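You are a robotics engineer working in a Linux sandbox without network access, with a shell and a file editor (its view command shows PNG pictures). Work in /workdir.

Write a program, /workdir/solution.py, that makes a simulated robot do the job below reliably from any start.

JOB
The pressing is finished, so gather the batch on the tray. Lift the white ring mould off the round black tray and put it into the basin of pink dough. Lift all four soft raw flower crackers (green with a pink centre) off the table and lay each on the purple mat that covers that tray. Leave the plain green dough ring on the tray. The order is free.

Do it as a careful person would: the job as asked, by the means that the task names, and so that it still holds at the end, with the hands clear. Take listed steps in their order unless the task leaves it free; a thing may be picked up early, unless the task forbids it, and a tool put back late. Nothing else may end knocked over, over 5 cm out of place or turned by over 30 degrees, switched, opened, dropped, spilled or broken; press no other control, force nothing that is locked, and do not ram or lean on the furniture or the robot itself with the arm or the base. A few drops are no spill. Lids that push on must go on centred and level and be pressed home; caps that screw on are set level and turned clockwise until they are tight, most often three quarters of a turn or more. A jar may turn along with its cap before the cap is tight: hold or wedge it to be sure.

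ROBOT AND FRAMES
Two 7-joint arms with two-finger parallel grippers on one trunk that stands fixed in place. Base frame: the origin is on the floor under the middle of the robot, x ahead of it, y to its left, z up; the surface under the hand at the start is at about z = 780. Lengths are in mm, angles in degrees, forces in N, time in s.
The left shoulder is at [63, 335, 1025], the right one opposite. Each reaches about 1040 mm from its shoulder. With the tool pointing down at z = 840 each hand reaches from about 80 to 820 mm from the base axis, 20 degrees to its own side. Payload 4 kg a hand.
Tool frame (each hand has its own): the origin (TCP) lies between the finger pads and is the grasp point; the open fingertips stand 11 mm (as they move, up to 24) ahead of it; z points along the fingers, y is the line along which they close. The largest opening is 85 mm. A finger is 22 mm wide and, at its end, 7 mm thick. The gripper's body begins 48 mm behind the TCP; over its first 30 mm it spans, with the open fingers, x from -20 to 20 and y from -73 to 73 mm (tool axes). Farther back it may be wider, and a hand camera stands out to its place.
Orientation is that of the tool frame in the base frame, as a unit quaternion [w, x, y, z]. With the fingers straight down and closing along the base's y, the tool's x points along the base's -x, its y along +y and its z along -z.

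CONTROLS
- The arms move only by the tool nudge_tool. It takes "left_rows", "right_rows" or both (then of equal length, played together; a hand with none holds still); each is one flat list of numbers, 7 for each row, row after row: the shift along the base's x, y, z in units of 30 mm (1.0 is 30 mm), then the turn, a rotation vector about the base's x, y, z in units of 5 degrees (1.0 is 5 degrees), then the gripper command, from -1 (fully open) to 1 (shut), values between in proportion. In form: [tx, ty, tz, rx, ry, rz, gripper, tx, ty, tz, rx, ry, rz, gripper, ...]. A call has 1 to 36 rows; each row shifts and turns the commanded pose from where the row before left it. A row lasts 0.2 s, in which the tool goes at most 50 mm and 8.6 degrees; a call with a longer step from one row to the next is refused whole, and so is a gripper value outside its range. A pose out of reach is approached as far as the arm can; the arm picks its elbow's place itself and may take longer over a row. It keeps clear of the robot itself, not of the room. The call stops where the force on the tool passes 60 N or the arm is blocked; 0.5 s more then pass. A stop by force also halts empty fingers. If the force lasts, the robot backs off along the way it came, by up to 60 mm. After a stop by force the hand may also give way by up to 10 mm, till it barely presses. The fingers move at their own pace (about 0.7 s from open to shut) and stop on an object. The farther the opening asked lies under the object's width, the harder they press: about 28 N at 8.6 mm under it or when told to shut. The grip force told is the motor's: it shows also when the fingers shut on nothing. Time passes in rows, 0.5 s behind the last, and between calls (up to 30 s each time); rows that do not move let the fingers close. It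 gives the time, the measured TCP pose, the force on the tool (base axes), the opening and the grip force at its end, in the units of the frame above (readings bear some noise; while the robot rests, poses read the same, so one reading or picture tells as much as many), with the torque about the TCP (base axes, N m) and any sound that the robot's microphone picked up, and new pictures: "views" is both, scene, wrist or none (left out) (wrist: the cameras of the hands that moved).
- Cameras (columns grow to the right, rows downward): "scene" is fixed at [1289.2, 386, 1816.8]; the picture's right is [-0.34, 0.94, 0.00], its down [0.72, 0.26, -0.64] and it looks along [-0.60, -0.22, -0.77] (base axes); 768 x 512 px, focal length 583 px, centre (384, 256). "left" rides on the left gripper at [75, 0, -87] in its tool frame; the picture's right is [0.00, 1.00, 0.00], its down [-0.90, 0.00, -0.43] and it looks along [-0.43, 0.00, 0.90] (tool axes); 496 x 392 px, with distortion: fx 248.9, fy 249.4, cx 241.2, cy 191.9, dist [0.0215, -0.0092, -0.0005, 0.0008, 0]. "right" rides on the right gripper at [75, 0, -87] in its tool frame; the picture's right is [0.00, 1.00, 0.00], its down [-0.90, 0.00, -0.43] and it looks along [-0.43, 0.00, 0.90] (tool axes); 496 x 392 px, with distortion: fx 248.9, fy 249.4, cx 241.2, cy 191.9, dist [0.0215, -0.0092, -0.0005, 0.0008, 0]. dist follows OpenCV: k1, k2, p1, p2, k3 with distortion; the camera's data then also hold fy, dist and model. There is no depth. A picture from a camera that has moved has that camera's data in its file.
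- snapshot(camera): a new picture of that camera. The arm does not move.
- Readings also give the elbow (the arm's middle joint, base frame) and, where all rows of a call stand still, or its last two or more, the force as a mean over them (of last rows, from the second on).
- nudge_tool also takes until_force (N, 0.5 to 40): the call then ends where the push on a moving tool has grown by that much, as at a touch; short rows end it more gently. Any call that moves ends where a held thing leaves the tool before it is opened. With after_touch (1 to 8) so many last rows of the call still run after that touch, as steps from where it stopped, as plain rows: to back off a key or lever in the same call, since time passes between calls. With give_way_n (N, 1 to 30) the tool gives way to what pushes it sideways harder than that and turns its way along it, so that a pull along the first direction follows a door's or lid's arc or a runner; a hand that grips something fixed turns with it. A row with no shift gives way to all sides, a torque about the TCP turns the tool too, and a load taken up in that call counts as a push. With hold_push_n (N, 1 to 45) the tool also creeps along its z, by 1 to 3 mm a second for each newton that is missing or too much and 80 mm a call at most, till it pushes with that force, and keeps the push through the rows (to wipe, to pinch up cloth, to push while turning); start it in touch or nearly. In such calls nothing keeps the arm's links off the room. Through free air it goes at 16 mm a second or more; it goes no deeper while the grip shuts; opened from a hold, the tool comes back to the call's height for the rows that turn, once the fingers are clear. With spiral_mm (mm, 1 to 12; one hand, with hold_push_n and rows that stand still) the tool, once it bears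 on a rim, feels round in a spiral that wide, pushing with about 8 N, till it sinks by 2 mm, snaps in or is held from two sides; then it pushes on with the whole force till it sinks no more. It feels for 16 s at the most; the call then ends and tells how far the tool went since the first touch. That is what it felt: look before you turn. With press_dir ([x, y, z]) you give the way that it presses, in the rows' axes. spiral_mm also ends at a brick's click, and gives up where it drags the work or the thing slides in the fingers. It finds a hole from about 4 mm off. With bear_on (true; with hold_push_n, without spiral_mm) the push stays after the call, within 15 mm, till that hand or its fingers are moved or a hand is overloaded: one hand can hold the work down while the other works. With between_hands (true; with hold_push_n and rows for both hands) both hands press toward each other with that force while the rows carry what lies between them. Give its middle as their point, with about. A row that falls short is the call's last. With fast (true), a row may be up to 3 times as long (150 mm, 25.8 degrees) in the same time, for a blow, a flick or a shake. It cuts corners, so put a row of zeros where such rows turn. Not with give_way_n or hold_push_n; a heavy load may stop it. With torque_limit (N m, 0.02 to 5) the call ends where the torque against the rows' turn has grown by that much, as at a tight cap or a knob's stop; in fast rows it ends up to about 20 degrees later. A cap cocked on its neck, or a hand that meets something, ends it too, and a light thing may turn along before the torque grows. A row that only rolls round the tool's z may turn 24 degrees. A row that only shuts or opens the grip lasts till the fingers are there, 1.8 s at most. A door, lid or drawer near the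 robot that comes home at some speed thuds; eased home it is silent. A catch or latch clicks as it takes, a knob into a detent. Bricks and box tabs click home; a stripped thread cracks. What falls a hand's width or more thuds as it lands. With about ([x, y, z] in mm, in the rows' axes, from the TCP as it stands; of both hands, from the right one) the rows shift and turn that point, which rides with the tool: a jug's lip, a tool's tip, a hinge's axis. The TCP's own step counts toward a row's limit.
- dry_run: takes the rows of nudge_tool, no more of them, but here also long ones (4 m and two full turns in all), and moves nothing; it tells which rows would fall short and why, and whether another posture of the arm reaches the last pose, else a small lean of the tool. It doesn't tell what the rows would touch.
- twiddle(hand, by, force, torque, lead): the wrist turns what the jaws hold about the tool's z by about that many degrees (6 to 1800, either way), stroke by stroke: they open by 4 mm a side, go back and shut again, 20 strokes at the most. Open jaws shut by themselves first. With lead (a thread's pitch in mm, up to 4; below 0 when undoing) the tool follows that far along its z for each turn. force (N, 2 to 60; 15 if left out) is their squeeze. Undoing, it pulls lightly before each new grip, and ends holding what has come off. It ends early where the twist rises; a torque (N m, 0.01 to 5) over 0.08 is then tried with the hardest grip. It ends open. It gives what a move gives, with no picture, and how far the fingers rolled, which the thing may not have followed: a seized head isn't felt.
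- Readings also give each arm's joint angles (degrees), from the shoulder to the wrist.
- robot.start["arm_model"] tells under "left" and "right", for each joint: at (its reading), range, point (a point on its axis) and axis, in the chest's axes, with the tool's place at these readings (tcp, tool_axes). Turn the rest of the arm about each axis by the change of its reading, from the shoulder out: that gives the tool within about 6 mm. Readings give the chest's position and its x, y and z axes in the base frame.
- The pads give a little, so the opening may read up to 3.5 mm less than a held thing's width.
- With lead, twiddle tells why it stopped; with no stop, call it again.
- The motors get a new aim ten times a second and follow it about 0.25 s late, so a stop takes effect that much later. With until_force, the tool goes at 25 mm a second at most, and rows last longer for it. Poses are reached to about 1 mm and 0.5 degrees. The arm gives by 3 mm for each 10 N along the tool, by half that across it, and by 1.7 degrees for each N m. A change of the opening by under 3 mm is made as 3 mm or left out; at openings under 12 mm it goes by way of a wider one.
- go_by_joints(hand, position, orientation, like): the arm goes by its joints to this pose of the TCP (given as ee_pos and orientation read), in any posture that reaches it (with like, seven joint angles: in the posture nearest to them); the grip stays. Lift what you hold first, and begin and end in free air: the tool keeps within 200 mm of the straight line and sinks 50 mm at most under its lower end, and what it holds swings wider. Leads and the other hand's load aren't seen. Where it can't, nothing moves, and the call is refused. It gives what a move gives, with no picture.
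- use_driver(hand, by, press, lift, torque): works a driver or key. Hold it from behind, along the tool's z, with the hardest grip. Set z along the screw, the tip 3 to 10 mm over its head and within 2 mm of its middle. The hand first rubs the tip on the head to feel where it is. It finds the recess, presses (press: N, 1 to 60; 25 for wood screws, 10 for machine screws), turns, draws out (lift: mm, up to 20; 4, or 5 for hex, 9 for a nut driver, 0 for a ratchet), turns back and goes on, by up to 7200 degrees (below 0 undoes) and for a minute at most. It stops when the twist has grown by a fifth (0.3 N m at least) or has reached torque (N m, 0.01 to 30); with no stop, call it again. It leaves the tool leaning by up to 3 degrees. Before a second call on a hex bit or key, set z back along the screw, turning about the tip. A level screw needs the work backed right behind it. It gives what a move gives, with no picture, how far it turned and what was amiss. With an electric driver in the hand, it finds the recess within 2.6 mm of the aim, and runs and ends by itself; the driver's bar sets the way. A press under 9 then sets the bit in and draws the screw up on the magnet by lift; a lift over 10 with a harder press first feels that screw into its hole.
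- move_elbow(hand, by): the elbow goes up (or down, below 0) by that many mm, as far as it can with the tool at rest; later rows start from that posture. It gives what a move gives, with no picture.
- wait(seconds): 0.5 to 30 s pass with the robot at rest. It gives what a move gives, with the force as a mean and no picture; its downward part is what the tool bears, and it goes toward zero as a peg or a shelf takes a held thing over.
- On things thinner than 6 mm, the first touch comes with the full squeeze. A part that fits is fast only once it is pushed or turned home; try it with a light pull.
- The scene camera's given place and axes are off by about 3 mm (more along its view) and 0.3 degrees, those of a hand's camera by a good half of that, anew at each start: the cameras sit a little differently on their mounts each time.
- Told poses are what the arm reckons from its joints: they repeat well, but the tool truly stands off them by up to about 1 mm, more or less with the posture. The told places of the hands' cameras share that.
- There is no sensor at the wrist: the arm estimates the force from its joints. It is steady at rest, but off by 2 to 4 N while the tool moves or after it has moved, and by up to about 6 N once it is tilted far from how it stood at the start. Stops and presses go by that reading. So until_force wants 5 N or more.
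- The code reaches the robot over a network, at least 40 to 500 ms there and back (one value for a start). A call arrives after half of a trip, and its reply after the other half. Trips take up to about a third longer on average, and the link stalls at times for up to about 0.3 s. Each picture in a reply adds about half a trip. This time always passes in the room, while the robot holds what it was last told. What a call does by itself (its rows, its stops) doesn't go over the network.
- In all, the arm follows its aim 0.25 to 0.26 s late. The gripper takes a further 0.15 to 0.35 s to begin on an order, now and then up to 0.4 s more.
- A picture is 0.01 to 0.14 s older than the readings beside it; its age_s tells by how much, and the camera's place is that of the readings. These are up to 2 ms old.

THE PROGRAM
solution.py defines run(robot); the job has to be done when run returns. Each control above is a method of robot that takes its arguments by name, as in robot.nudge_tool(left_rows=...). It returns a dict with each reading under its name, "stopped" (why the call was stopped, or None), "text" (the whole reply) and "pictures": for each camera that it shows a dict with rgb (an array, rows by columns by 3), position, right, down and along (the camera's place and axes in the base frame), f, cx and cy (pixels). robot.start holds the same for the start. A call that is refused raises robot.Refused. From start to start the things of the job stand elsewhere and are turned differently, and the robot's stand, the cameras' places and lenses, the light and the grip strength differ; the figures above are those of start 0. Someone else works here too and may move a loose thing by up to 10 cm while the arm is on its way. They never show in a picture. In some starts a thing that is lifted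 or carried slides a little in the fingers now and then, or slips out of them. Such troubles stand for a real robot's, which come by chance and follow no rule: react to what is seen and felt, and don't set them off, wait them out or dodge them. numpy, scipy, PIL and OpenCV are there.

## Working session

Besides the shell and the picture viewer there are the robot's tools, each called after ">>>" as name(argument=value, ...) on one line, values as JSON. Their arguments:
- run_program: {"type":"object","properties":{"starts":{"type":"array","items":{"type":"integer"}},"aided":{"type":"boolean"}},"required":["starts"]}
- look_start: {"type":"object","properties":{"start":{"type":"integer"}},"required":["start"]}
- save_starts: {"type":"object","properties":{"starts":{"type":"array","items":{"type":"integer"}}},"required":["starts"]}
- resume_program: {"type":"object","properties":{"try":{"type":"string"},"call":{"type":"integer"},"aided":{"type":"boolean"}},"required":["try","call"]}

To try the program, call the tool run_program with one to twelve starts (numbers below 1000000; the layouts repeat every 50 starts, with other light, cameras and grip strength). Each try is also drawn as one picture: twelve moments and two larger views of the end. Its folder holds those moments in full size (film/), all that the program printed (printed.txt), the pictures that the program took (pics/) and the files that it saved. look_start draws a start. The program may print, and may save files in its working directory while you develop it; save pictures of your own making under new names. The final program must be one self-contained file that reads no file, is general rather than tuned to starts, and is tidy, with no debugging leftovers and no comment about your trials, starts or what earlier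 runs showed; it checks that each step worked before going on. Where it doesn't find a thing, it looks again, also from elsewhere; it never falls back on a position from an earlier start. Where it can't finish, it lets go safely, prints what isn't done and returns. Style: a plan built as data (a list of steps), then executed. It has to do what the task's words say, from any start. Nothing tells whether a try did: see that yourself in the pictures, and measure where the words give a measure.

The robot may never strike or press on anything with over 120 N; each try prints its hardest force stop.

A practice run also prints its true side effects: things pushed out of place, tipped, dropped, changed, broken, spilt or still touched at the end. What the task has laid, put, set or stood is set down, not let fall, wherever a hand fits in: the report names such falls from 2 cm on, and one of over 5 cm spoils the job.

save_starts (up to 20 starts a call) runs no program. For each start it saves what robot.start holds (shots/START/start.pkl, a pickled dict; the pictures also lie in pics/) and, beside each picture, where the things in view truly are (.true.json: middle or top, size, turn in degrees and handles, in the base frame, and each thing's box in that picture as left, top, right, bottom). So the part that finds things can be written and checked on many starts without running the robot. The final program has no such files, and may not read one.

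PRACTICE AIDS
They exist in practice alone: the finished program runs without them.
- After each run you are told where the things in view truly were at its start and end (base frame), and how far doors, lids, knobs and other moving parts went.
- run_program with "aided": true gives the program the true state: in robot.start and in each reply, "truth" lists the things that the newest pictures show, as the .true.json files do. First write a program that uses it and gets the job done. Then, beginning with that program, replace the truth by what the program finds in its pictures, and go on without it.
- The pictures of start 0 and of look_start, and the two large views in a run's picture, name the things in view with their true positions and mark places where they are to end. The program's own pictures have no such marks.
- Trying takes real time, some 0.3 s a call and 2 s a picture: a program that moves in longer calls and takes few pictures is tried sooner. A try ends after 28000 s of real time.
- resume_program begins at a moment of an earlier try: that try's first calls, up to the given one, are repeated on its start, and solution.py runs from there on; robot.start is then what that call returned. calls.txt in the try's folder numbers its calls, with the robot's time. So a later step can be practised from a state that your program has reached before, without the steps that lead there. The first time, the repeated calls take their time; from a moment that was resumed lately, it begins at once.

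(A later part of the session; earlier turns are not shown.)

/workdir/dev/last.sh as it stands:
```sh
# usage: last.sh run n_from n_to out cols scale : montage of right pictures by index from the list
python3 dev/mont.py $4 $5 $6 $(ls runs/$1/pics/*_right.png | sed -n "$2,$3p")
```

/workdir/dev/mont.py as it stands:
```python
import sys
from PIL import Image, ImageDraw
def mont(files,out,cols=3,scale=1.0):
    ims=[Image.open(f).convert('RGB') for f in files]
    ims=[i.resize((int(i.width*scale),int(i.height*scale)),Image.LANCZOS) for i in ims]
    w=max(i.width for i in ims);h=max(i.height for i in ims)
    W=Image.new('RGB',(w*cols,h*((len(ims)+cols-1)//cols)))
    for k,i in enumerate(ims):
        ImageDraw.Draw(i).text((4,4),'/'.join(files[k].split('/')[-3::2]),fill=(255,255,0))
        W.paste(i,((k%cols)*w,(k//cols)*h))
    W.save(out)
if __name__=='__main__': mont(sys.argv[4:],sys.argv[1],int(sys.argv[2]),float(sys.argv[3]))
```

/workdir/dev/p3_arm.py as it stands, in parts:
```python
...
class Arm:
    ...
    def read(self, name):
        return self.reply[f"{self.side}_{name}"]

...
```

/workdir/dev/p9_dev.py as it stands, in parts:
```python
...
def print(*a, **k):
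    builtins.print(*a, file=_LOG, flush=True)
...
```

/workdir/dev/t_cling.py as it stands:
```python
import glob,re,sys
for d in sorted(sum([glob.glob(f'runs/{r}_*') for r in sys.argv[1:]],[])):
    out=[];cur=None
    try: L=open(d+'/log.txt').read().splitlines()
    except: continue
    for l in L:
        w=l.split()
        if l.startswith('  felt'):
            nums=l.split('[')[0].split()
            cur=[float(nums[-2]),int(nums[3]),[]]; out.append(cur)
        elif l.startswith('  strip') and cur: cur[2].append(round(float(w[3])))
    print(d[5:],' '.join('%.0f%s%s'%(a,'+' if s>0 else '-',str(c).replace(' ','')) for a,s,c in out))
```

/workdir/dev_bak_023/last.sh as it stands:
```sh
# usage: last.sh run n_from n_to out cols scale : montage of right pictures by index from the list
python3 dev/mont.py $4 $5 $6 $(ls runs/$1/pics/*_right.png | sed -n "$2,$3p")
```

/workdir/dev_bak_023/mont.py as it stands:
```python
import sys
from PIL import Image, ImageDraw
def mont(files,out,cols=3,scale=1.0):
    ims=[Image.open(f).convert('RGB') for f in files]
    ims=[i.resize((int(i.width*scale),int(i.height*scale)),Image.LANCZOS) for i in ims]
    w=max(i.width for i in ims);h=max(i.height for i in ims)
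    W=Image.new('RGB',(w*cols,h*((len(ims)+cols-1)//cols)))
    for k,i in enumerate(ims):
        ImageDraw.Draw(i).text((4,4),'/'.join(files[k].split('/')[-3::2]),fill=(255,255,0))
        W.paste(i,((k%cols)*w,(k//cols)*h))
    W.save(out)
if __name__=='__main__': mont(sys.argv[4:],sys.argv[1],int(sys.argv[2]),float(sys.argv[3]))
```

>>> save_starts(starts=[150,151,152,153,154,155,156,157,158,159,160,161,162,163,164,165,166,167,168,169])

```text
shots/150: start.pkl, pics/000_scene.true.json, pics/000_right.true.json, pics/000_left.true.json
shots/151: start.pkl, pics/000_scene.true.json, pics/000_right.true.json, pics/000_left.true.json
shots/152: start.pkl, pics/000_scene.true.json, pics/000_right.true.json, pics/000_left.true.json
shots/153: start.pkl, pics/000_scene.true.json, pics/000_right.true.json, pics/000_left.true.json
shots/154: start.pkl, pics/000_scene.true.json, pics/000_right.true.json, pics/000_left.true.json
shots/155: start.pkl, pics/000_scene.true.json, pics/000_right.true.json, pics/000_left.true.json
shots/156: start.pkl, pics/000_scene.true.json, pics/000_right.true.json, pics/000_left.true.json
shots/157: start.pkl, pics/000_scene.true.json, pics/000_right.true.json, pics/000_left.true.json
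shots/158: start.pkl, pics/000_scene.true.json, pics/000_right.true.json, pics/000_left.true.json
shots/159: start.pkl, pics/000_scene.true.json, pics/000_right.true.json, pics/000_left.true.json
shots/160: start.pkl, pics/000_scene.true.json, pics/000_right.true.json, pics/000_left.true.json
shots/161: start.pkl, pics/000_scene.true.json, pics/000_right.true.json, pics/000_left.true.json
shots/162: start.pkl, pics/000_scene.true.json, pics/000_right.true.json, pics/000_left.true.json
shots/163: start.pkl, pics/000_scene.true.json, pics/000_right.true.json, pics/000_left.true.json
shots/164: start.pkl, pics/000_scene.true.json, pics/000_right.true.json, pics/000_left.true.json
shots/165: start.pkl, pics/000_scene.true.json, pics/000_right.true.json, pics/000_left.true.json
shots/166: start.pkl, pics/000_scene.true.json, pics/000_right.true.json, pics/000_left.true.json
shots/167: start.pkl, pics/000_scene.true.json, pics/000_right.true.json, pics/000_left.true.json
shots/168: start.pkl, pics/000_scene.true.json, pics/000_right.true.json, pics/000_left.true.json
shots/169: start.pkl, pics/000_scene.true.json, pics/000_right.true.json, pics/000_left.true.json
```

>>> save_starts(starts=[200,201,202,203,204,205,206,207,208,209,210,211,212,213,214,215,216,217,218,219])

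```text
shots/200: start.pkl, pics/000_scene.true.json, pics/000_right.true.json, pics/000_left.true.json
shots/201: start.pkl, pics/000_scene.true.json, pics/000_right.true.json, pics/000_left.true.json
shots/202: start.pkl, pics/000_scene.true.json, pics/000_right.true.json, pics/000_left.true.json
shots/203: start.pkl, pics/000_scene.true.json, pics/000_right.true.json, pics/000_left.true.json
shots/204: start.pkl, pics/000_scene.true.json, pics/000_right.true.json, pics/000_left.true.json
shots/205: start.pkl, pics/000_scene.true.json, pics/000_right.true.json, pics/000_left.true.json
shots/206: start.pkl, pics/000_scene.true.json, pics/000_right.true.json, pics/000_left.true.json
shots/207: start.pkl, pics/000_scene.true.json, pics/000_right.true.json, pics/000_left.true.json
shots/208: start.pkl, pics/000_scene.true.json, pics/000_right.true.json, pics/000_left.true.json
shots/209: start.pkl, pics/000_scene.true.json, pics/000_right.true.json, pics/000_left.true.json
shots/210: start.pkl, pics/000_scene.true.json, pics/000_right.true.json, pics/000_left.true.json
shots/211: start.pkl, pics/000_scene.true.json, pics/000_right.true.json, pics/000_left.true.json
shots/212: start.pkl, pics/000_scene.true.json, pics/000_right.true.json, pics/000_left.true.json
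shots/213: start.pkl, pics/000_scene.true.json, pics/000_right.true.json, pics/000_left.true.json
shots/214: start.pkl, pics/000_scene.true.json, pics/000_right.true.json, pics/000_left.true.json
shots/215: start.pkl, pics/000_scene.true.json, pics/000_right.true.json, pics/000_left.true.json
shots/216: start.pkl, pics/000_scene.true.json, pics/000_right.true.json, pics/000_left.true.json
shots/217: start.pkl, pics/000_scene.true.json, pics/000_right.true.json, pics/000_left.true.json
shots/218: start.pkl, pics/000_scene.true.json, pics/000_right.true.json, pics/000_left.true.json
shots/219: start.pkl, pics/000_scene.true.json, pics/000_right.true.json, pics/000_left.true.json
```

>>> save_starts(starts=[250,251,252,253,254,255,256,257,258,259,260,261,262,263,264,265,266,267,268,269])

```text
shots/250: start.pkl, pics/000_scene.true.json, pics/000_right.true.json, pics/000_left.true.json
shots/251: start.pkl, pics/000_scene.true.json, pics/000_right.true.json, pics/000_left.true.json
shots/252: start.pkl, pics/000_scene.true.json, pics/000_right.true.json, pics/000_left.true.json
shots/253: start.pkl, pics/000_scene.true.json, pics/000_right.true.json, pics/000_left.true.json
shots/254: start.pkl, pics/000_scene.true.json, pics/000_right.true.json, pics/000_left.true.json
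shots/255: start.pkl, pics/000_scene.true.json, pics/000_right.true.json, pics/000_left.true.json
shots/256: start.pkl, pics/000_scene.true.json, pics/000_right.true.json, pics/000_left.true.json
shots/257: start.pkl, pics/000_scene.true.json, pics/000_right.true.json, pics/000_left.true.json
shots/258: start.pkl, pics/000_scene.true.json, pics/000_right.true.json, pics/000_left.true.json
shots/259: start.pkl, pics/000_scene.true.json, pics/000_right.true.json, pics/000_left.true.json
shots/260: start.pkl, pics/000_scene.true.json, pics/000_right.true.json, pics/000_left.true.json
shots/261: start.pkl, pics/000_scene.true.json, pics/000_right.true.json, pics/000_left.true.json
shots/262: start.pkl, pics/000_scene.true.json, pics/000_right.true.json, pics/000_left.true.json
shots/263: start.pkl, pics/000_scene.true.json, pics/000_right.true.json, pics/000_left.true.json
shots/264: start.pkl, pics/000_scene.true.json, pics/000_right.true.json, pics/000_left.true.json
shots/265: start.pkl, pics/000_scene.true.json, pics/000_right.true.json, pics/000_left.true.json
shots/266: start.pkl, pics/000_scene.true.json, pics/000_right.true.json, pics/000_left.true.json
shots/267: start.pkl, pics/000_scene.true.json, pics/000_right.true.json, pics/000_left.true.json
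shots/268: start.pkl, pics/000_scene.true.json, pics/000_right.true.json, pics/000_left.true.json
shots/269: start.pkl, pics/000_scene.true.json, pics/000_right.true.json, pics/000_left.true.json
```

```bash
cd /workdir && python3 dev/t_cling.py 028; grep "^  level\|^  open\|^  pressed\|^  drawn\|^  raised\|^  down" runs/028_start103/log.txt | cut -c1-120 | sed 's/ r [0-9]*$//' | head -40; ls shots | wc -l
```

```text
100grep: runs/028_start103/log.txt: No such file or directory
```

```bash
cd /workdir && grep -v "^  jaws\|^  mould\|^  width\|^  level" runs/029_start103/log.txt | cut -c1-130 | sed 's/ r [0-9]*$//' | tail -28;  python3 dev/mont.py v/a1.png 4 0.75 $(ls runs/029_start103/pics/*_right.png | tail -12)
```

```text
  area     t 33 0.00 mats [833.0, 834.0, 835.0] | mould [397.0, -39.0, 879.0]
  over     t 37 20.00 [778. 500.] [778. 500.] | mould [785.0, 498.0, 998.0]
  touch    t 44 798.17 [-1.1, -2.8, 2.4] 4.40 | mould [847.0, 545.0, 799.0]
  basin    t 52  [786. 500.] spot [62. 46.] in True | mould [848.0, 545.0, 793.0]
  felt     t 65 1 779.59 True -0.20 92.78 260.00 [-10.0, 42.4, -27.6, 103.5, 24.8, 43.9, 49.6]
  down     t 76  ; w 56.0 gf 0.9 Fz 2.2 tipz 838.4 | z 841 top 848 rel 2.6 d -6 3
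  open     t 78  ; w 84.8 gf 0.1 Fz 0.6 tipz 837.7 | z 841 top 848 rel 3.3 d -6 3
  strip    t 78 -1.00 40.00 ; w 84.8 gf 0.1 Fz 0.6 tipz 837.7 | z 841 top 848 rel 3.3 d -6 3
  pressed  t 84  ; w 40.8 gf 0.3 Fz 4.1 tipz 845.4 | z 841 top 847 rel -4.4 d -6 26
  drawn    t 87  ; w 85.5 gf 0.3 Fz 5.1 tipz 854.1 | z 840 top 847 rel -14.1 d -6 47
  raised   t 90 [1.2 2.1] ; w 85.2 gf 0.1 Fz -2.0 tipz 883.4 | z 841 top 847 rel -42.4 d -6 48
  tray     t 92  [450.  60.] laid 1 on [[-82.0, 40.0], [-4.0, 122.0]] | err [1. 2.]
  felt     t 104 1 779.79 True 1.90 91.62 270.00 [-8.8, 31.3, -23.0, 128.1, 23.2, 28.6, 57.6]
  down     t 116  ; w 56.8 gf 1.6 Fz 1.9 tipz 838.2 | z 844 top 855 rel 5.8 d -1 5
  open     t 118  ; w 84.8 gf 0.1 Fz 2.6 tipz 838.7 | z 846 top 859 rel 7.3 d -3 -2
  strip    t 118 -4.50 38.00 ; w 84.8 gf 0.1 Fz 2.6 tipz 838.7 | z 846 top 859 rel 7.3 d -3 -2
  pressed  t 123  ; w 38.0 gf 2.1 Fz 3.9 tipz 845.2 | z 843 top 851 rel -2.2 d -6 34
  drawn    t 127  ; w 85.5 gf 0.1 Fz 2.8 tipz 853.3 | z 844 top 867 rel -9.3 d -8 51
  raised   t 129 [3.7 1.3] ; w 85.2 gf 0.0 Fz -1.9 tipz 884.4 | z 843 top 866 rel -41.4 d -5 50
  tray     t 132  [450.  60.] laid 3 on [[-82.0, 40.0], [-4.0, 122.0], [86.0, 42.0], [52.0, 98.0]] | err [1. 2.]
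  felt     t 143 1 779.39 True 1.80 91.32 260.00 [-17.5, 41.6, -13.0, 99.3, 12.3, 44.2, 78.5]
  down     t 154  ; w 56.8 gf 0.7 Fz 0.6 tipz 838.4 | z 845 top 857 rel 6.6 d 0 2
  open     t 157  ; w 85.2 gf 0.1 Fz 3.0 tipz 838.1 | z 841 top 850 rel 2.9 d 0 10
  strip    t 157 9.93 32.57 ; w 85.2 gf 0.1 Fz 3.0 tipz 838.1 | z 841 top 850 rel 2.9 d 0 10
  pressed  t 162  ; w 32.8 gf 0.3 Fz 4.7 tipz 846.5 | z 841 top 847 rel -5.5 d -0 -15
  drawn    t 165  ; w 86.1 gf 1.2 Fz 4.8 tipz 854.2 | z 840 top 847 rel -14.2 d -0 -39
  raised   t 168 [0.8 1.9] ; w 85.2 gf 0.0 Fz -2.0 tipz 884.3 | z 840 top 848 rel -44.3 d -1 -40
  tray     t 171  [450.  60.] laid 4 on [[-82.0, 40.0], [-4.0, 122.0], [86.0, 42.0], [8.0, -94.0], [52.0, 98.0]] | err [1. 2.]
```

View /workdir/v/a1.png

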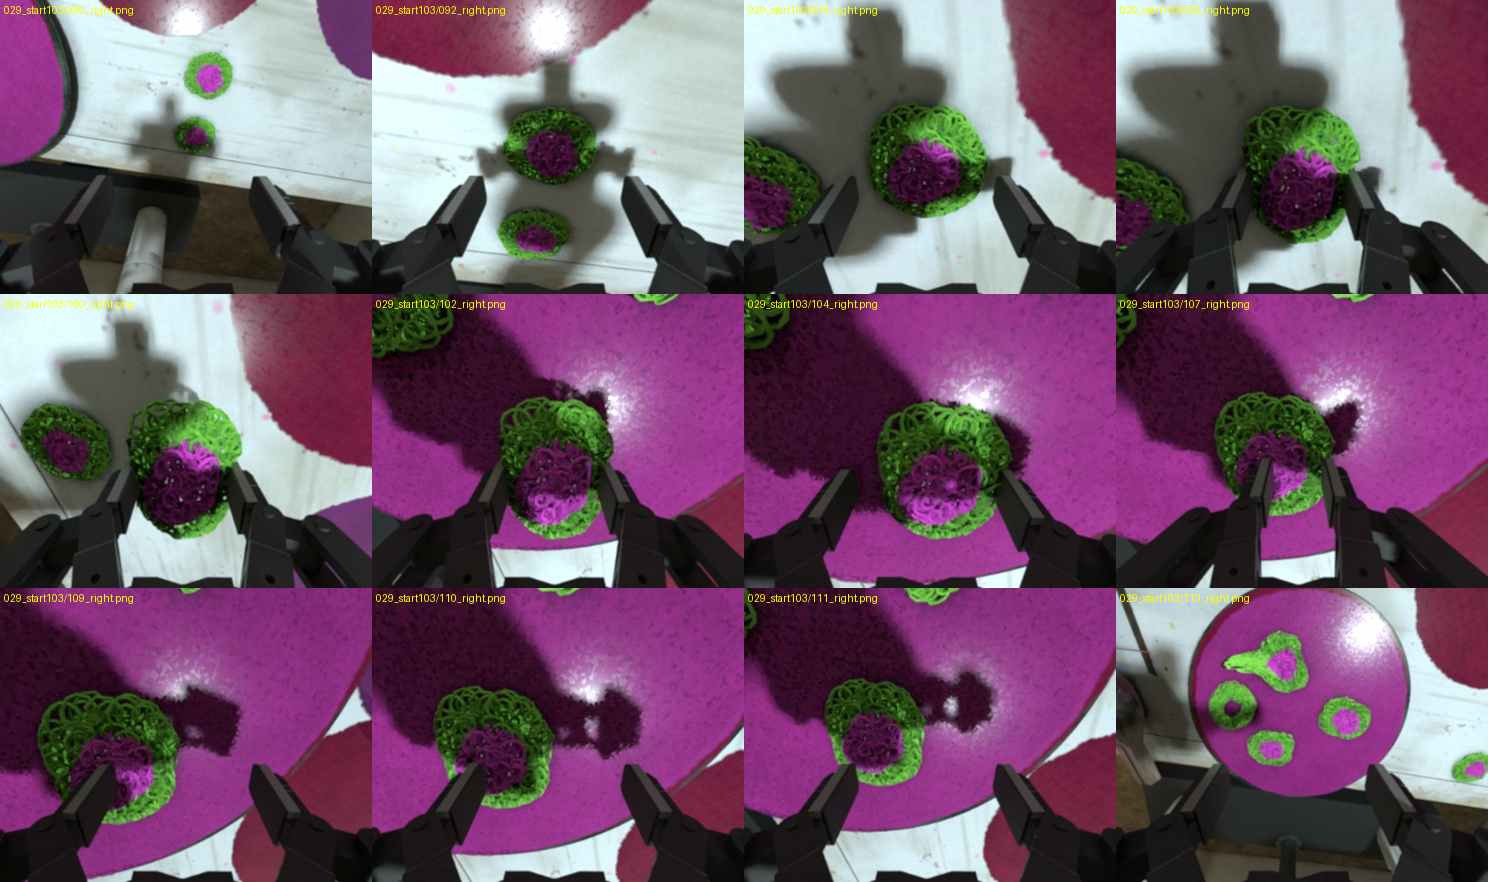

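```bash
cd /workdir && cat > dev/t_picks.py <<'E'
import glob,re,sys,json
import numpy as np
sys.path.insert(0,'dev')
rows=[]
for d in sorted(sum([glob.glob(f'runs/{r}_*') for r in sys.argv[1:]],[])):
    try: L=open(d+'/log.txt').read().splitlines()
    except: continue
    cur=None;n=0
    for l in L:
        w=l.split()
        if 'EMUL' in l: break
        g=lambda k:(float(w[w.index(k)+1]) if k in w else None)
        if l.startswith('  felt'):
            nums=l.split('[')[0].split()
            cur=dict(run=d[5:].replace('_start','/'),n=n,w=float(nums[-2]),yaw=float(nums[-1]),side=int(nums[3]),strips=0,push=False); rows.append(cur)
        elif l.startswith('  tray') and 'laid' in w: n=int(g('laid'))
        elif cur is None: continue
        elif l.startswith('  level'): cur['lev']=g('top'); cur['d']=w[w.index('d')+2] if 'd' in w else None
        elif l.startswith('  jaws') and 'rel' not in cur: cur['rel']=g('rel'); cur['end']=float(w[3])
        elif l.startswith('  open') and 'open' not in cur: cur['open']=g('top')
        elif l.startswith('  strip'): cur['strips']+=1
        elif l.startswith('  raised'): cur['fin']=g('top')
from collections import defaultdict
G=defaultdict(list)
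for r in rows: G[(r['n'],r['yaw'],r['side'])].append(r)
f=lambda x:'-' if x is None else '%.0f'%x
for k in sorted(G):
    print(k,' '.join('%s/%s/%s/%s%s'%(f(r['w']),f(r.get('rel')),f(r.get('open') and r['open']-836),f(r.get('fin') and r['fin']-836),'' if r['strips']==1 else '!%d'%r['strips']) for r in G[k]))
E
python3 dev/t_picks.py 016 017 021 023 024 027 029
```

```text
(0, 130.0, 1) 90/-/12/11 90/5/12/11 93/-/-/-
(0, 260.0, 1) 89/-/12/11 84/-/12/11 85/-/12/11 88/-/11/10 87/-/12/11 88/5/12/11 88/6/12/11 89/5/12/11 88/6/12/11 91/6/12/11 90/5/12/11 87/5/12/11 87/-/-/- 84/-/-/- 88/-/-/- 88/-/-/- 87/-/-/- 89/-/-/- 93/5/12/11
(0, 270.0, 1) 86/-/14/11
(1, 100.0, 1) 88/-/13/11
(1, 110.0, 1) 87/-/-41/-44 80/-/-39/-44 79/-/-39/-42 77/-/-38/-42
(1, 260.0, 1) 84/-/-41/- 84/-/14/12 87/6/14/12 87/6/14/12 88/8/15/12 87/7/14/12 88/6/14/12 86/7/14/12 82/-/-/- 86/-/-/- 89/-/-/-!2
(1, 270.0, 1) 88/-/-43/-!0 86/-/13/11 88/5/13/12 91/5/13/12 85/-/-/- 87/-/-/- 91/-/-/-!5 88/-/-/- 92/7/23/30
(2, 100.0, 1) 86/-/-/-
(2, 120.0, 1) 87/6/13/12
(2, 130.0, 1) 88/6/14/12 89/7/14/12 87/6/14/12 87/6/13/12 84/-/-/- 92/-/-/- 82/-/-/-
(2, 250.0, 1) 86/-/14/12
(2, 260.0, 1) 88/-/14/12 88/7/15/12 89/6/15/12!2 84/-/-/- 87/-/-/- 91/-/-/-!3
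(2, 270.0, 1) 83/-/13/11 89/8/13/11 88/-/-/-
(3, 100.0, -1) 89/10/14/11
(3, 100.0, 1) 84/-/14/12
(3, 120.0, 1) 85/10/14/13 87/-/-/-
(3, 130.0, 1) 89/-/14/12 86/-/14/12 88/5/13/13!2 90/6/14/12 90/6/14/12 86/-/-/- 87/-/-/- 88/-/-/-
(3, 140.0, 1) 101/-/-/-
(3, 240.0, 1) 86/-/-/-!2
(3, 260.0, 1) 91/8/14/12
(3, 270.0, 1) 87/23/-22/-44 88/5/13/11 88/8/14/12 87/5/13/11 84/-/-/-
```

```bash
cd /workdir && sed -n '/t 104/,/t 132/p' runs/029_start103/log.txt | cut -c1-130; sh dev/last.sh 029_start103 16 25 v/a1.png 4 0.8
```

```text
  felt     t 104 1 779.79 True 1.90 91.62 270.00 [-8.8, 31.3, -23.0, 128.1, 23.2, 28.6, 57.6]
  level    t 106  ; w 85.2 gf 0.3 Fz 3.9 tipz 779.8 | z 784 top 793 rel 4.2 d 3 7 r 357
  jaws     t 108 1.00 0.99 0.60 ; w 57.6 gf 3.7 Fz 2.7 tipz 779.6 | z 787 top 798 rel 7.4 d 2 6 r 356
  jaws     t 110 1.00 1.00 0.59 ; w 56.8 gf 1.1 Fz -2.5 tipz 861.1 | z 864 top 876 rel 2.9 d -0 5 r 356
  jaws     t 114 0.99 1.00 0.92 ; w 56.4 gf 0.7 Fz 0.4 tipz 860.0 | z 855 top 870 rel -5.0 d -0 5 r 88
  down     t 116  ; w 56.8 gf 1.6 Fz 1.9 tipz 838.2 | z 844 top 855 rel 5.8 d -1 5 r 88
  open     t 118  ; w 84.8 gf 0.1 Fz 2.6 tipz 838.7 | z 846 top 859 rel 7.3 d -3 -2 r 93
  strip    t 118 -4.50 38.00 ; w 84.8 gf 0.1 Fz 2.6 tipz 838.7 | z 846 top 859 rel 7.3 d -3 -2 r 93
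  pressed  t 123  ; w 38.0 gf 2.1 Fz 3.9 tipz 845.2 | z 843 top 851 rel -2.2 d -6 34 r 93
  drawn    t 127  ; w 85.5 gf 0.1 Fz 2.8 tipz 853.3 | z 844 top 867 rel -9.3 d -8 51 r 96
  raised   t 129 [3.7 1.3] ; w 85.2 gf 0.0 Fz -1.9 tipz 884.4 | z 843 top 866 rel -41.4 d -5 50 r 93
  tray     t 132  [450.  60.] laid 3 on [[-82.0, 40.0], [-4.0, 122.0], [86.0, 42.0], [52.0, 98.0]] | err [1. 2.]
```

View /workdir/v/a1.png

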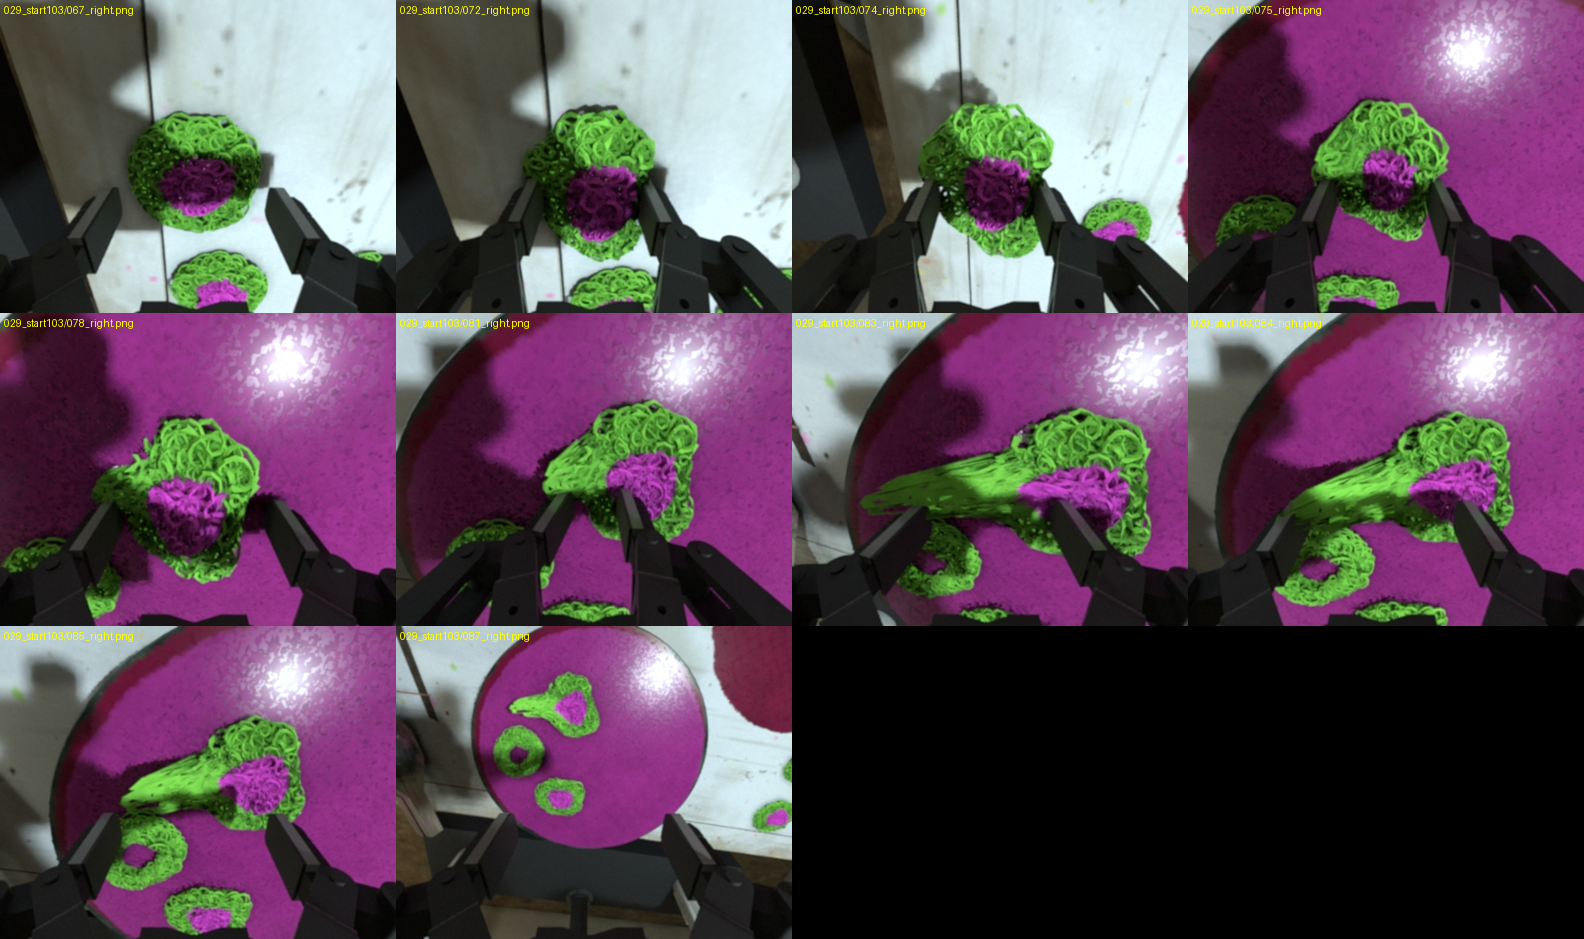

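```bash
cd /workdir; ls; ls dev; wc -l dev/p*.py; cat dev/p1_head.py dev/p2_vision.py
```

```text
dev
dev_bak_023
final.sh
mk.sh
pics
runs
shots
solution.py
start0
v
at.py
core.py
e1.py
e2.py
e3.py
e4.py
e5.py
e6.py
geo.py
last.sh
lib0.py
mont.py
p1_head.py
p2_vision.py
p3_arm.py
p4_job.py
p8_cfg.py
p8_drop.py
p8_exp.py
p9_dev.py
rep.sh
rep2.sh
sweep.py
t_cling.py
t_diff.py
t_held.py
t_m2.py
t_out.py
t_pale.py
t_pale2.py
t_pale3.py
t_picks.py
t_rad.py
t_vis.py
   40 dev/p1_head.py
  218 dev/p2_vision.py
  150 dev/p3_arm.py
  541 dev/p4_job.py
    1 dev/p8_cfg.py
   36 dev/p8_drop.py
   34 dev/p8_exp.py
   34 dev/p9_dev.py
 1054 total
"""Put the ring mould into the basin of pink dough and lay the four crackers on the tray.

Lengths are in mm and angles in degrees, in the robot's base frame.
"""
from collections import namedtuple

import cv2
import numpy as np
from scipy import ndimage
from scipy.spatial.transform import Rotation

# Sizes of the things; heights are above what they stand on.
TABLE_Z = 780.0
MAT_HEIGHT, MAT_RADIUS, TRAY_RADIUS = 56.0, 198.0, 212.0
MOULD_HEIGHT, MOULD_RADIUS = 16.0, 47.3
BASIN_HEIGHT, BASIN_RADIUS, FLOOR_HEIGHT, FLOOR_RADIUS = 163.0, 213.0, 7.0, 128.0
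CRACKER_HEIGHT, CRACKER_RADIUS, CRACKERS = 6.0, 46.0, 4
MAT_Z = TABLE_Z + MAT_HEIGHT

# The robot and the part of the table in front of it.
OPEN, FINGER_WIDTH, NEAREST, REACH = 85.0, 22.0, 270.0, 720.0
SHOULDER = {"left": np.array([60.0, 330.0]), "right": np.array([60.0, -330.0])}
SHOULDER_Z, HAND_LENGTH, WRIST_RANGE = 1025.0, 310.0, (250.0, 722.0)
REST = {"left": np.array([400.0, 450.0]), "right": np.array([400.0, -450.0])}
REST_JOINTS = [-19.0, 10.0, 0.0, 90.0, 0.0, 80.0, 19.0]
YAWS = np.arange(100.0, 281.0, 10.0)
HIGH_Z, REST_Z = TABLE_Z + 300, TABLE_Z + 340
WORK_CENTRE, WORK_HALF = np.array([550.0, 0.0]), 800.0

# How the things are handled.
CRACKER_GRIP, STRIP_ROLL = 57.5, 20.0
SPOT_RADIUS, LAID_RADIUS = 90.0, 120.0
OVER_RIM_Z = TABLE_Z + BASIN_HEIGHT + 55
CARRY_Z = MAT_Z + 25
MOULD_FIT = 0.32
TRIES = 6


class Trouble(Exception):
    """A part of a step did not work out."""


# ---------------------------------------------------------------- pictures

def norm(v):
    return float(np.linalg.norm(v))


def heading(angle):
    """Unit vectors in the table's plane at these angles from the base's x."""
    return np.stack([np.cos(np.radians(angle)), np.sin(np.radians(angle))], -1)


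def bearing(v):
    return float(np.degrees(np.arctan2(v[1], v[0])))


def project(picture, points):
    """Column and row of base-frame points in a picture (NaN where they are far out of view)."""
    d = np.asarray(points, float) - picture["position"]
    depth = d @ picture["along"]
    depth = np.where(depth < 1, np.nan, depth)
    x, y = d @ picture["right"] / depth, d @ picture["down"] / depth
    if picture.get("dist") is not None:
        k1, k2, p1, p2, k3 = picture["dist"]
        r2 = x * x + y * y
        r2 = np.where(r2 > 3, np.nan, r2)
        gain = 1 + k1 * r2 + k2 * r2 ** 2 + k3 * r2 ** 3
        x, y = (x * gain + 2 * p1 * x * y + p2 * (r2 + 2 * x * x),
                y * gain + p1 * (r2 + 2 * y * y) + 2 * p2 * x * y)
    return np.stack([picture["cx"] + picture["f"] * x,
                     picture["cy"] + picture.get("fy", picture["f"]) * y], -1)


class TopView:
    """A picture redrawn as a square map of the level plane at height z, `cell` mm to a pixel."""

    def __init__(self, picture, centre, half, z, cell, blur=0.0):
        count = int(2 * half / cell) | 1
        axis = (np.arange(count) - count // 2) * cell
        self.cell = cell
        self.xy = np.stack(np.meshgrid(centre[0] + axis, centre[1] + axis, indexing="ij"), -1)
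        pixels = project(picture, np.dstack([self.xy, np.full((count, count), z)]))
        u, v = np.nan_to_num(pixels, nan=-9.0).astype(np.float32).transpose(2, 0, 1)
        rows, columns = picture["rgb"].shape[:2]
        self.seen = (u >= 0) & (u <= columns - 1) & (v >= 0) & (v <= rows - 1)
        rgb = cv2.remap(np.asarray(picture["rgb"], np.float32), u, v, cv2.INTER_LINEAR)
        if blur:
            rgb = cv2.GaussianBlur(rgb, (0, 0), blur / cell)
        self.r, self.g, self.b = rgb.transpose(2, 0, 1)

    @property
    def green(self):
        return (self.g - self.r > 0.15 * (self.g + 10)) & (self.g - self.b > 0.3 * (self.g + 10))

    @property
    def pink(self):
        return np.minimum(self.r, self.b) - self.g > 0.2 * (np.maximum(self.r, self.b) + 10)

    @property
    def teal(self):
        return (self.g - self.r > 0.2 * (self.g + 10)) & (self.b > self.r) & (self.b < 1.1 * self.g)

    @property
    def wood(self):
        return (self.r - self.b > 0.2 * (self.r + 10)) & (self.g > self.b)

    @property
    def dark(self):
        return np.maximum(np.maximum(self.r, self.g), self.b) < 75

    def share(self, mask, inner, outer):
        """For a ring around each pixel, the part of it that is seen to lie in the mask."""
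        reach = int(outer / self.cell) + 1
        radius = np.hypot(*np.mgrid[-reach:reach + 1, -reach:reach + 1]) * self.cell
        kernel = ((radius >= inner) & (radius <= outer)).astype(np.float32)
        return cv2.filter2D((mask * self.seen).astype(np.float32), -1, kernel / kernel.sum(),
                            borderType=cv2.BORDER_CONSTANT)

    def sample(self, values, points):
        index = (np.asarray(points) - self.xy[0, 0]) / self.cell
        return ndimage.map_coordinates(np.asarray(values, np.float32),
                                       [index[..., 0], index[..., 1]], order=1)

    def within(self, centre, radius):
        return np.linalg.norm(self.xy - centre, axis=-1) < radius

    def best(self, score):
        index = np.unravel_index(np.argmax(score), score.shape)
        return self.xy[index].copy(), float(score[index])


def find_tray(pictures):
    """Middle of the raised purple mat with a black rim; mats on the table do not line up there."""
    total = seen = dough = 0
    for picture in pictures:
        view = TopView(picture, WORK_CENTRE, WORK_HALF, MAT_Z, 4)
        mat = view.r - view.g > 0.15 * (view.r + 10)
        rim = MAT_RADIUS + 4, TRAY_RADIUS
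        total += (view.share(view.pink | view.green, 0, MAT_RADIUS - 20) * 0.5
                  + view.share(mat, MAT_RADIUS - 14, MAT_RADIUS - 2) - view.share(mat, *rim)
                  + view.share(view.dark, *rim) * 0.5)
        seen += view.share(view.seen, *rim)
        dough += view.share(view.green, 0, MAT_RADIUS - 10)
    centre, score = view.best(total / np.maximum(seen, 0.8) * (dough > 0.02))
    return centre if score > 0.85 else None


def find_basin(picture):
    """Middle of the green basin that holds pink dough."""
    view = TopView(picture, WORK_CENTRE, WORK_HALF, TABLE_Z + BASIN_HEIGHT, 4)
    rim = (view.share(view.teal, BASIN_RADIUS - 16, BASIN_RADIUS - 2)
           - view.share(view.teal, BASIN_RADIUS + 2, BASIN_RADIUS + 16))
    seen = view.share(view.seen, BASIN_RADIUS - 16, BASIN_RADIUS + 16)
    dough = view.share(view.pink * 1.0 - view.green, 0, BASIN_RADIUS - 10)
    centre, score = view.best(rim / np.maximum(seen, 0.6) * (dough > 0.03))
    return centre if score > 0.5 else None


def find_bare_floor(picture, basin):
    """The place on the basin's floor that is farthest from the dough, the paddle and the wall."""
    view = TopView(picture, basin, FLOOR_RADIUS + 10, TABLE_Z + FLOOR_HEIGHT + 10, 2, blur=2)
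    taken = ndimage.binary_opening(view.pink | view.wood, iterations=6) | ~view.seen
    return view.best(ndimage.distance_transform_edt(~taken & view.within(basin, FLOOR_RADIUS)))[0]


def find_mould(picture, centre, half, z, cell=1.5):
    """Where a thin white circle of the mould's size fits best at height z, within `half` of the centre, and how well."""
    view = TopView(picture, centre, half + MOULD_RADIUS + 10, z, cell, blur=0.7)
    light = np.log(view.g + 25)

    def shifted(image, by):
        matrix = np.array([[1, 0, -by[1] / cell], [0, 1, -by[0] / cell]], np.float32)
        return cv2.warpAffine(image, matrix, light.shape[::-1])

    usable = ndimage.binary_erosion(view.seen, iterations=int(8 / cell))
    usable &= ~ndimage.binary_dilation(view.green | view.teal, iterations=2)
    total, spokes = 0, heading(np.arange(0, 180, 7.5))
    for spoke in spokes:
        beside = [np.minimum(shifted(light, 3 * way * spoke), shifted(light, 6 * way * spoke)) for way in (-1, 1)]
        ridge = (np.clip((light - np.maximum(*beside)) / 0.18, 0, 1) * usable).astype(np.float32)
        total += shifted(ridge, MOULD_RADIUS * spoke) + shifted(ridge, -MOULD_RADIUS * spoke)
    return view.best(total / (2 * len(spokes)) * view.within(centre, half))


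def white_loop_in(picture, basin):
    """Whether a white loop, flat or leaning, lies inside the basin's rim."""
    view = TopView(picture, basin, BASIN_RADIUS, TABLE_Z + BASIN_HEIGHT, 1.0, blur=0.7)
    inside = view.within(basin, BASIN_RADIUS - 20) & view.seen
    least, most = np.min([view.r, view.g, view.b], 0), np.max([view.r, view.g, view.b], 0)
    white = inside & (least > 0.75 * most) & (least > 1.25 * np.median(view.g[inside & view.teal]))
    loop = ndimage.binary_dilation(white, iterations=8)
    return 300 < np.sum(ndimage.binary_fill_holes(loop) & ~loop) < 3500


def mat_change(before, after, mould):
    """The part of the bare mat round the mould that differs between two pictures from one place."""
    old, new = [TopView(picture, mould, 150, MAT_Z, 1.0, blur=0.5) for picture in (before, after)]
    bare = ndimage.binary_erosion(ndimage.binary_closing(old.pink & new.pink, iterations=3) & old.seen, iterations=6)
    eye = after["position"]
    for height in (0, 20, 40, 60):
        bare &= np.linalg.norm(old.xy + (eye[:2] - old.xy) * height / (eye[2] - MAT_Z) - mould, axis=-1) > MOULD_RADIUS + 8
    bare &= old.within(mould, 150)
    if not bare.any():
        return 0.0
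    change = np.log((new.r + new.b + 60) / (old.r + old.b + 60))
    change = np.minimum(np.abs(change - np.median(change[bare])), 0.2)
    return float(np.mean(cv2.GaussianBlur(change, (0, 0), 3)[bare] > 0.06))


def find_rounds(picture, centre, half, z, least=0.65):
    """Middles of the cracker-sized green rounds in a picture, taken to lie at height z; the best fit comes first."""
    view = TopView(picture, centre, half, z, 2, blur=2)
    green = view.green
    score = (view.share(green, 28, 41) + 0.2 * view.share(view.pink | green, 0, 22)
             - 0.7 * view.share(green, 51, 58))
    found = []
    while True:
        middle, best = view.best(score)
        if best < least:
            return found
        found.append(middle)
        score[view.within(middle, 60)] = 0


class Outline(namedtuple("Outline", "middle edge")):
    """A cracker's middle and points round its edge."""

    def span(self, yaw):
        """The width that jaws at this yaw meet, and the point midway between those two edges."""
        reach = self.edge - self.middle
        across = reach[np.abs(reach @ heading(yaw)) <= FINGER_WIDTH / 2 + 1] @ heading(yaw + 90)
        low, high = across.min(initial=0.0), across.max(initial=0.0)
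        low, high = (low if low < -20 else -high), (high if high > 20 else -low)
        return high - low, self.middle + heading(yaw + 90) * (high + low) / 2


def find_outline(picture, near, z):
    """The outline, at height z, of the green round that lies within 35 mm of `near`."""
    view = TopView(picture, near, 105, z, 0.75, blur=0.75)
    green = ndimage.binary_closing(view.green, iterations=2)
    middle, score = view.best((view.share(green, 28, 41) - 0.5 * view.share(green, 51, 58)) * view.within(near, 35))
    if score < 0.5:
        return None
    body = green | view.within(middle, 31)
    body = ndimage.binary_closing(body | ndimage.binary_fill_holes(body) & (view.pink | view.dark), iterations=3)
    spokes, radii = heading(np.arange(0, 360, 5.0)), np.arange(15, 62, 0.5)
    for _ in range(3):
        outside = view.sample(body, middle + spokes[:, None] * radii[:, None]) < 0.5
        radius = radii[np.argmax(outside, 1)] - 0.25
        free = outside.any(1)
        free &= free.any() and np.abs(radius - np.median(radius[free])) < 9
        if free.mean() < 0.4:
            return None
        edge = (middle + spokes * radius[:, None])[free]
        radius = np.where(free, radius, np.median(radius[free]))
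        middle = middle + 2 * np.mean(spokes * radius[:, None], 0)
    return Outline(middle, edge)
```

```bash
cd /workdir; cat dev/p3_arm.py
```

```text
# ---------------------------------------------------------------- arms

class Pose(namedtuple("Pose", "x y z yaw roll lean opening", defaults=(0.0, 0.0, OPEN))):
    """A hand, placed by the point midway between its fingertips.

    At yaw 0 the jaws close along the base's y and the camera looks along x. Roll raises the finger
    on the +y side; lean points the fingers the way that the camera looks.
    """

    @property
    def xy(self):
        return np.array(self[:2])

    @property
    def rotation(self):
        return Rotation.from_euler("ZXY", [self.yaw, self.roll, 180 - self.lean], degrees=True)

    @property
    def tcp(self):
        """The fingers swing on links, so their tips stand farther ahead as they close."""
        ahead = np.sqrt(57.15 ** 2 - (self.opening / 2 - 5.4) ** 2) - 32.5
        return np.array(self[:3]) - self.rotation.apply([0, 0, ahead])

    def but(self, xy=None, **changes):
        if xy is not None:
            changes.update(x=xy[0], y=xy[1])
        return self._replace(**changes)

    def fingertip(self, side):
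        """Inner edge of the fingertip on the tool's +y (side 1) or -y (side -1)."""
        return np.array(self[:3]) + self.rotation.apply([0, side * self.opening / 2, 0])

    def with_fingertip(self, side, point):
        x, y, z = np.array(self[:3]) + point - self.fingertip(side)
        return self.but(x=x, y=y, z=z)

    def blend(self, other, count):
        return [Pose(*values) for values in np.linspace(self, other, count + 1)[1:]]


def turn_between(a, b):
    return np.degrees((b.rotation * a.rotation.inv()).as_rotvec())


def path_through(start, waypoints, step, turn=8.0):
    """Poses from the start through the waypoints, at most `step` and `turn` apart."""
    path = [start]
    for goal in waypoints:
        last = path[-1]
        count = max(norm(goal.tcp - last.tcp) / step, np.abs(np.subtract(goal, last)[3:6]).sum() / turn)
        path += last.blend(goal, max(1, int(np.ceil(count - 1e-6))))
    return path[1:]


class Arm:
    def __init__(self, robot, side):
        self.robot, self.side, self.reply = robot, side, robot.start
        self.pose = Pose(0.0, 0.0, 0.0, 0.0)
        self.pose = self.measured()
        self.picture = self.load = None

    def read(self, name):
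        return self.reply[f"{self.side}_{name}"]

    def measured(self):
        w, x, y, z = self.read("orientation")
        level = Rotation.from_quat([x, y, z, w]) * Rotation.from_euler("y", -180, degrees=True)
        yaw, roll, pitch = level.as_euler("ZXY", degrees=True)
        yaw += 360 * round((self.pose.yaw - yaw) / 360)
        pose = Pose(0.0, 0.0, 0.0, yaw, roll, -pitch, self.pose.opening)
        x, y, z = np.array(self.read("ee_pos")) - pose.tcp
        return pose.but(x=x, y=y, z=z)

    def rows(self, path):
        values = []
        for a, b in zip([self.pose] + path, path):
            values += [*(b.tcp - a.tcp) / 30, *turn_between(a, b) / 5, np.clip(1 - 2 * b.opening / OPEN, -1, 1)]
        return {f"{self.side}_rows": [float(v) for v in values]}

    def in_range(self, *poses):
        """Whether these poses leave the elbow neither stretched nor folded to its end."""
        wrists = [pose.tcp - pose.rotation.apply([0, 0, HAND_LENGTH]) for pose in poses]
        return all(WRIST_RANGE[0] < norm(wrist - [*SHOULDER[self.side], SHOULDER_Z]) < WRIST_RANGE[1] for wrist in wrists)

    def reaches(self, *waypoints):
        path = path_through(self.pose, waypoints, 250, 45)
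        return self.in_range(*waypoints[1:]) and "fall short" not in self.robot.dry_run(**self.rows(path))["text"]

    def go(self, *waypoints, step=45.0, look=False):
        """Move through the waypoints; with `look`, the hand's camera takes a picture at the end."""
        path = path_through(self.pose, waypoints, step)
        while path:
            part, path = path[:36], path[36:]
            self.reply = self.robot.nudge_tool(**self.rows(part), views="wrist" if look and not path else "none")
            self.pose, now = part[-1], self.measured()
            if self.reply["stopped"] or "out of reach" in self.reply["text"]:
                self.pose = now
                raise Trouble(self.reply["stopped"] or f"the {self.side} hand fell short of its goal")
        if look:
            pictures = self.reply["pictures"]
            if self.side not in pictures:
                pictures = self.robot.snapshot(camera=self.side)["pictures"]
            self.picture = pictures[self.side]

    def feel_down(self, depth, force=5.0):
        """Sink by `depth` at most and stop at a touch; tells whether there was one."""
        path = path_through(self.pose, [self.pose.but(z=self.pose.z - depth)], 3.0)
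        for first in range(0, len(path), 36):
            part = path[first:first + 36]
            self.reply = self.robot.nudge_tool(**self.rows(part), until_force=force)
            self.pose = part[-1]
            if self.reply["stopped"] or self.measured().z > self.pose.z + 2.5:
                self.pose = self.pose.but(z=self.measured().z)
                return True
        return False

    def jaw_path(self, opening, start=None):
        """Poses that work the jaws slowly while the fingertips keep their height."""
        start = start or self.pose
        count = max(1, int(abs(opening - start.opening) / 3.8))
        return start.blend(start.but(opening=opening), count)

    def rest(self):
        """Rise, and go aside into a posture that leaves every joint room to turn."""
        rest = Pose(*REST[self.side], REST_Z, 180.0, opening=self.pose.opening)
        if self.pose.z < HIGH_Z:
            inward = (SHOULDER[self.side] - self.pose.xy) * 0.1
            self.go(self.pose.but(z=max(self.pose.z, MAT_Z + 90)), self.pose.but(self.pose.xy + inward, z=HIGH_Z))
        x, y, z, w = rest.rotation.as_quat()
        self.reply = self.robot.go_by_joints(hand=self.side, position=rest.tcp.tolist(),
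                                             orientation=[w, x, y, z], like=REST_JOINTS)
        self.pose = rest
        if self.reply["stopped"] or norm(self.measured().tcp - rest.tcp) > 10:
            self.pose = self.measured()
            raise Trouble(f"the {self.side} arm did not reach its resting place")

    def look_over(self, xy, z=HIGH_Z, yaw=None):
        """Look down on a place with open jaws from this height; gives the picture."""
        yaw = self.pose.yaw if yaw is None else yaw
        clear = MAT_Z + 60
        start = self.pose.but(z=max(self.pose.z, clear))
        for yaw in sorted(YAWS[::3], key=lambda other: abs(other - yaw)):
            view = Pose(*(xy - heading(yaw) * 0.17 * (z - TABLE_Z)), z, yaw)
            route = [start, view.but(z=max(z, clear)), view]
            if self.reaches(*route):
                self.go(*route, look=True)
                return self.picture
        raise Trouble(f"the {self.side} hand cannot look at {np.round(xy)}")
```

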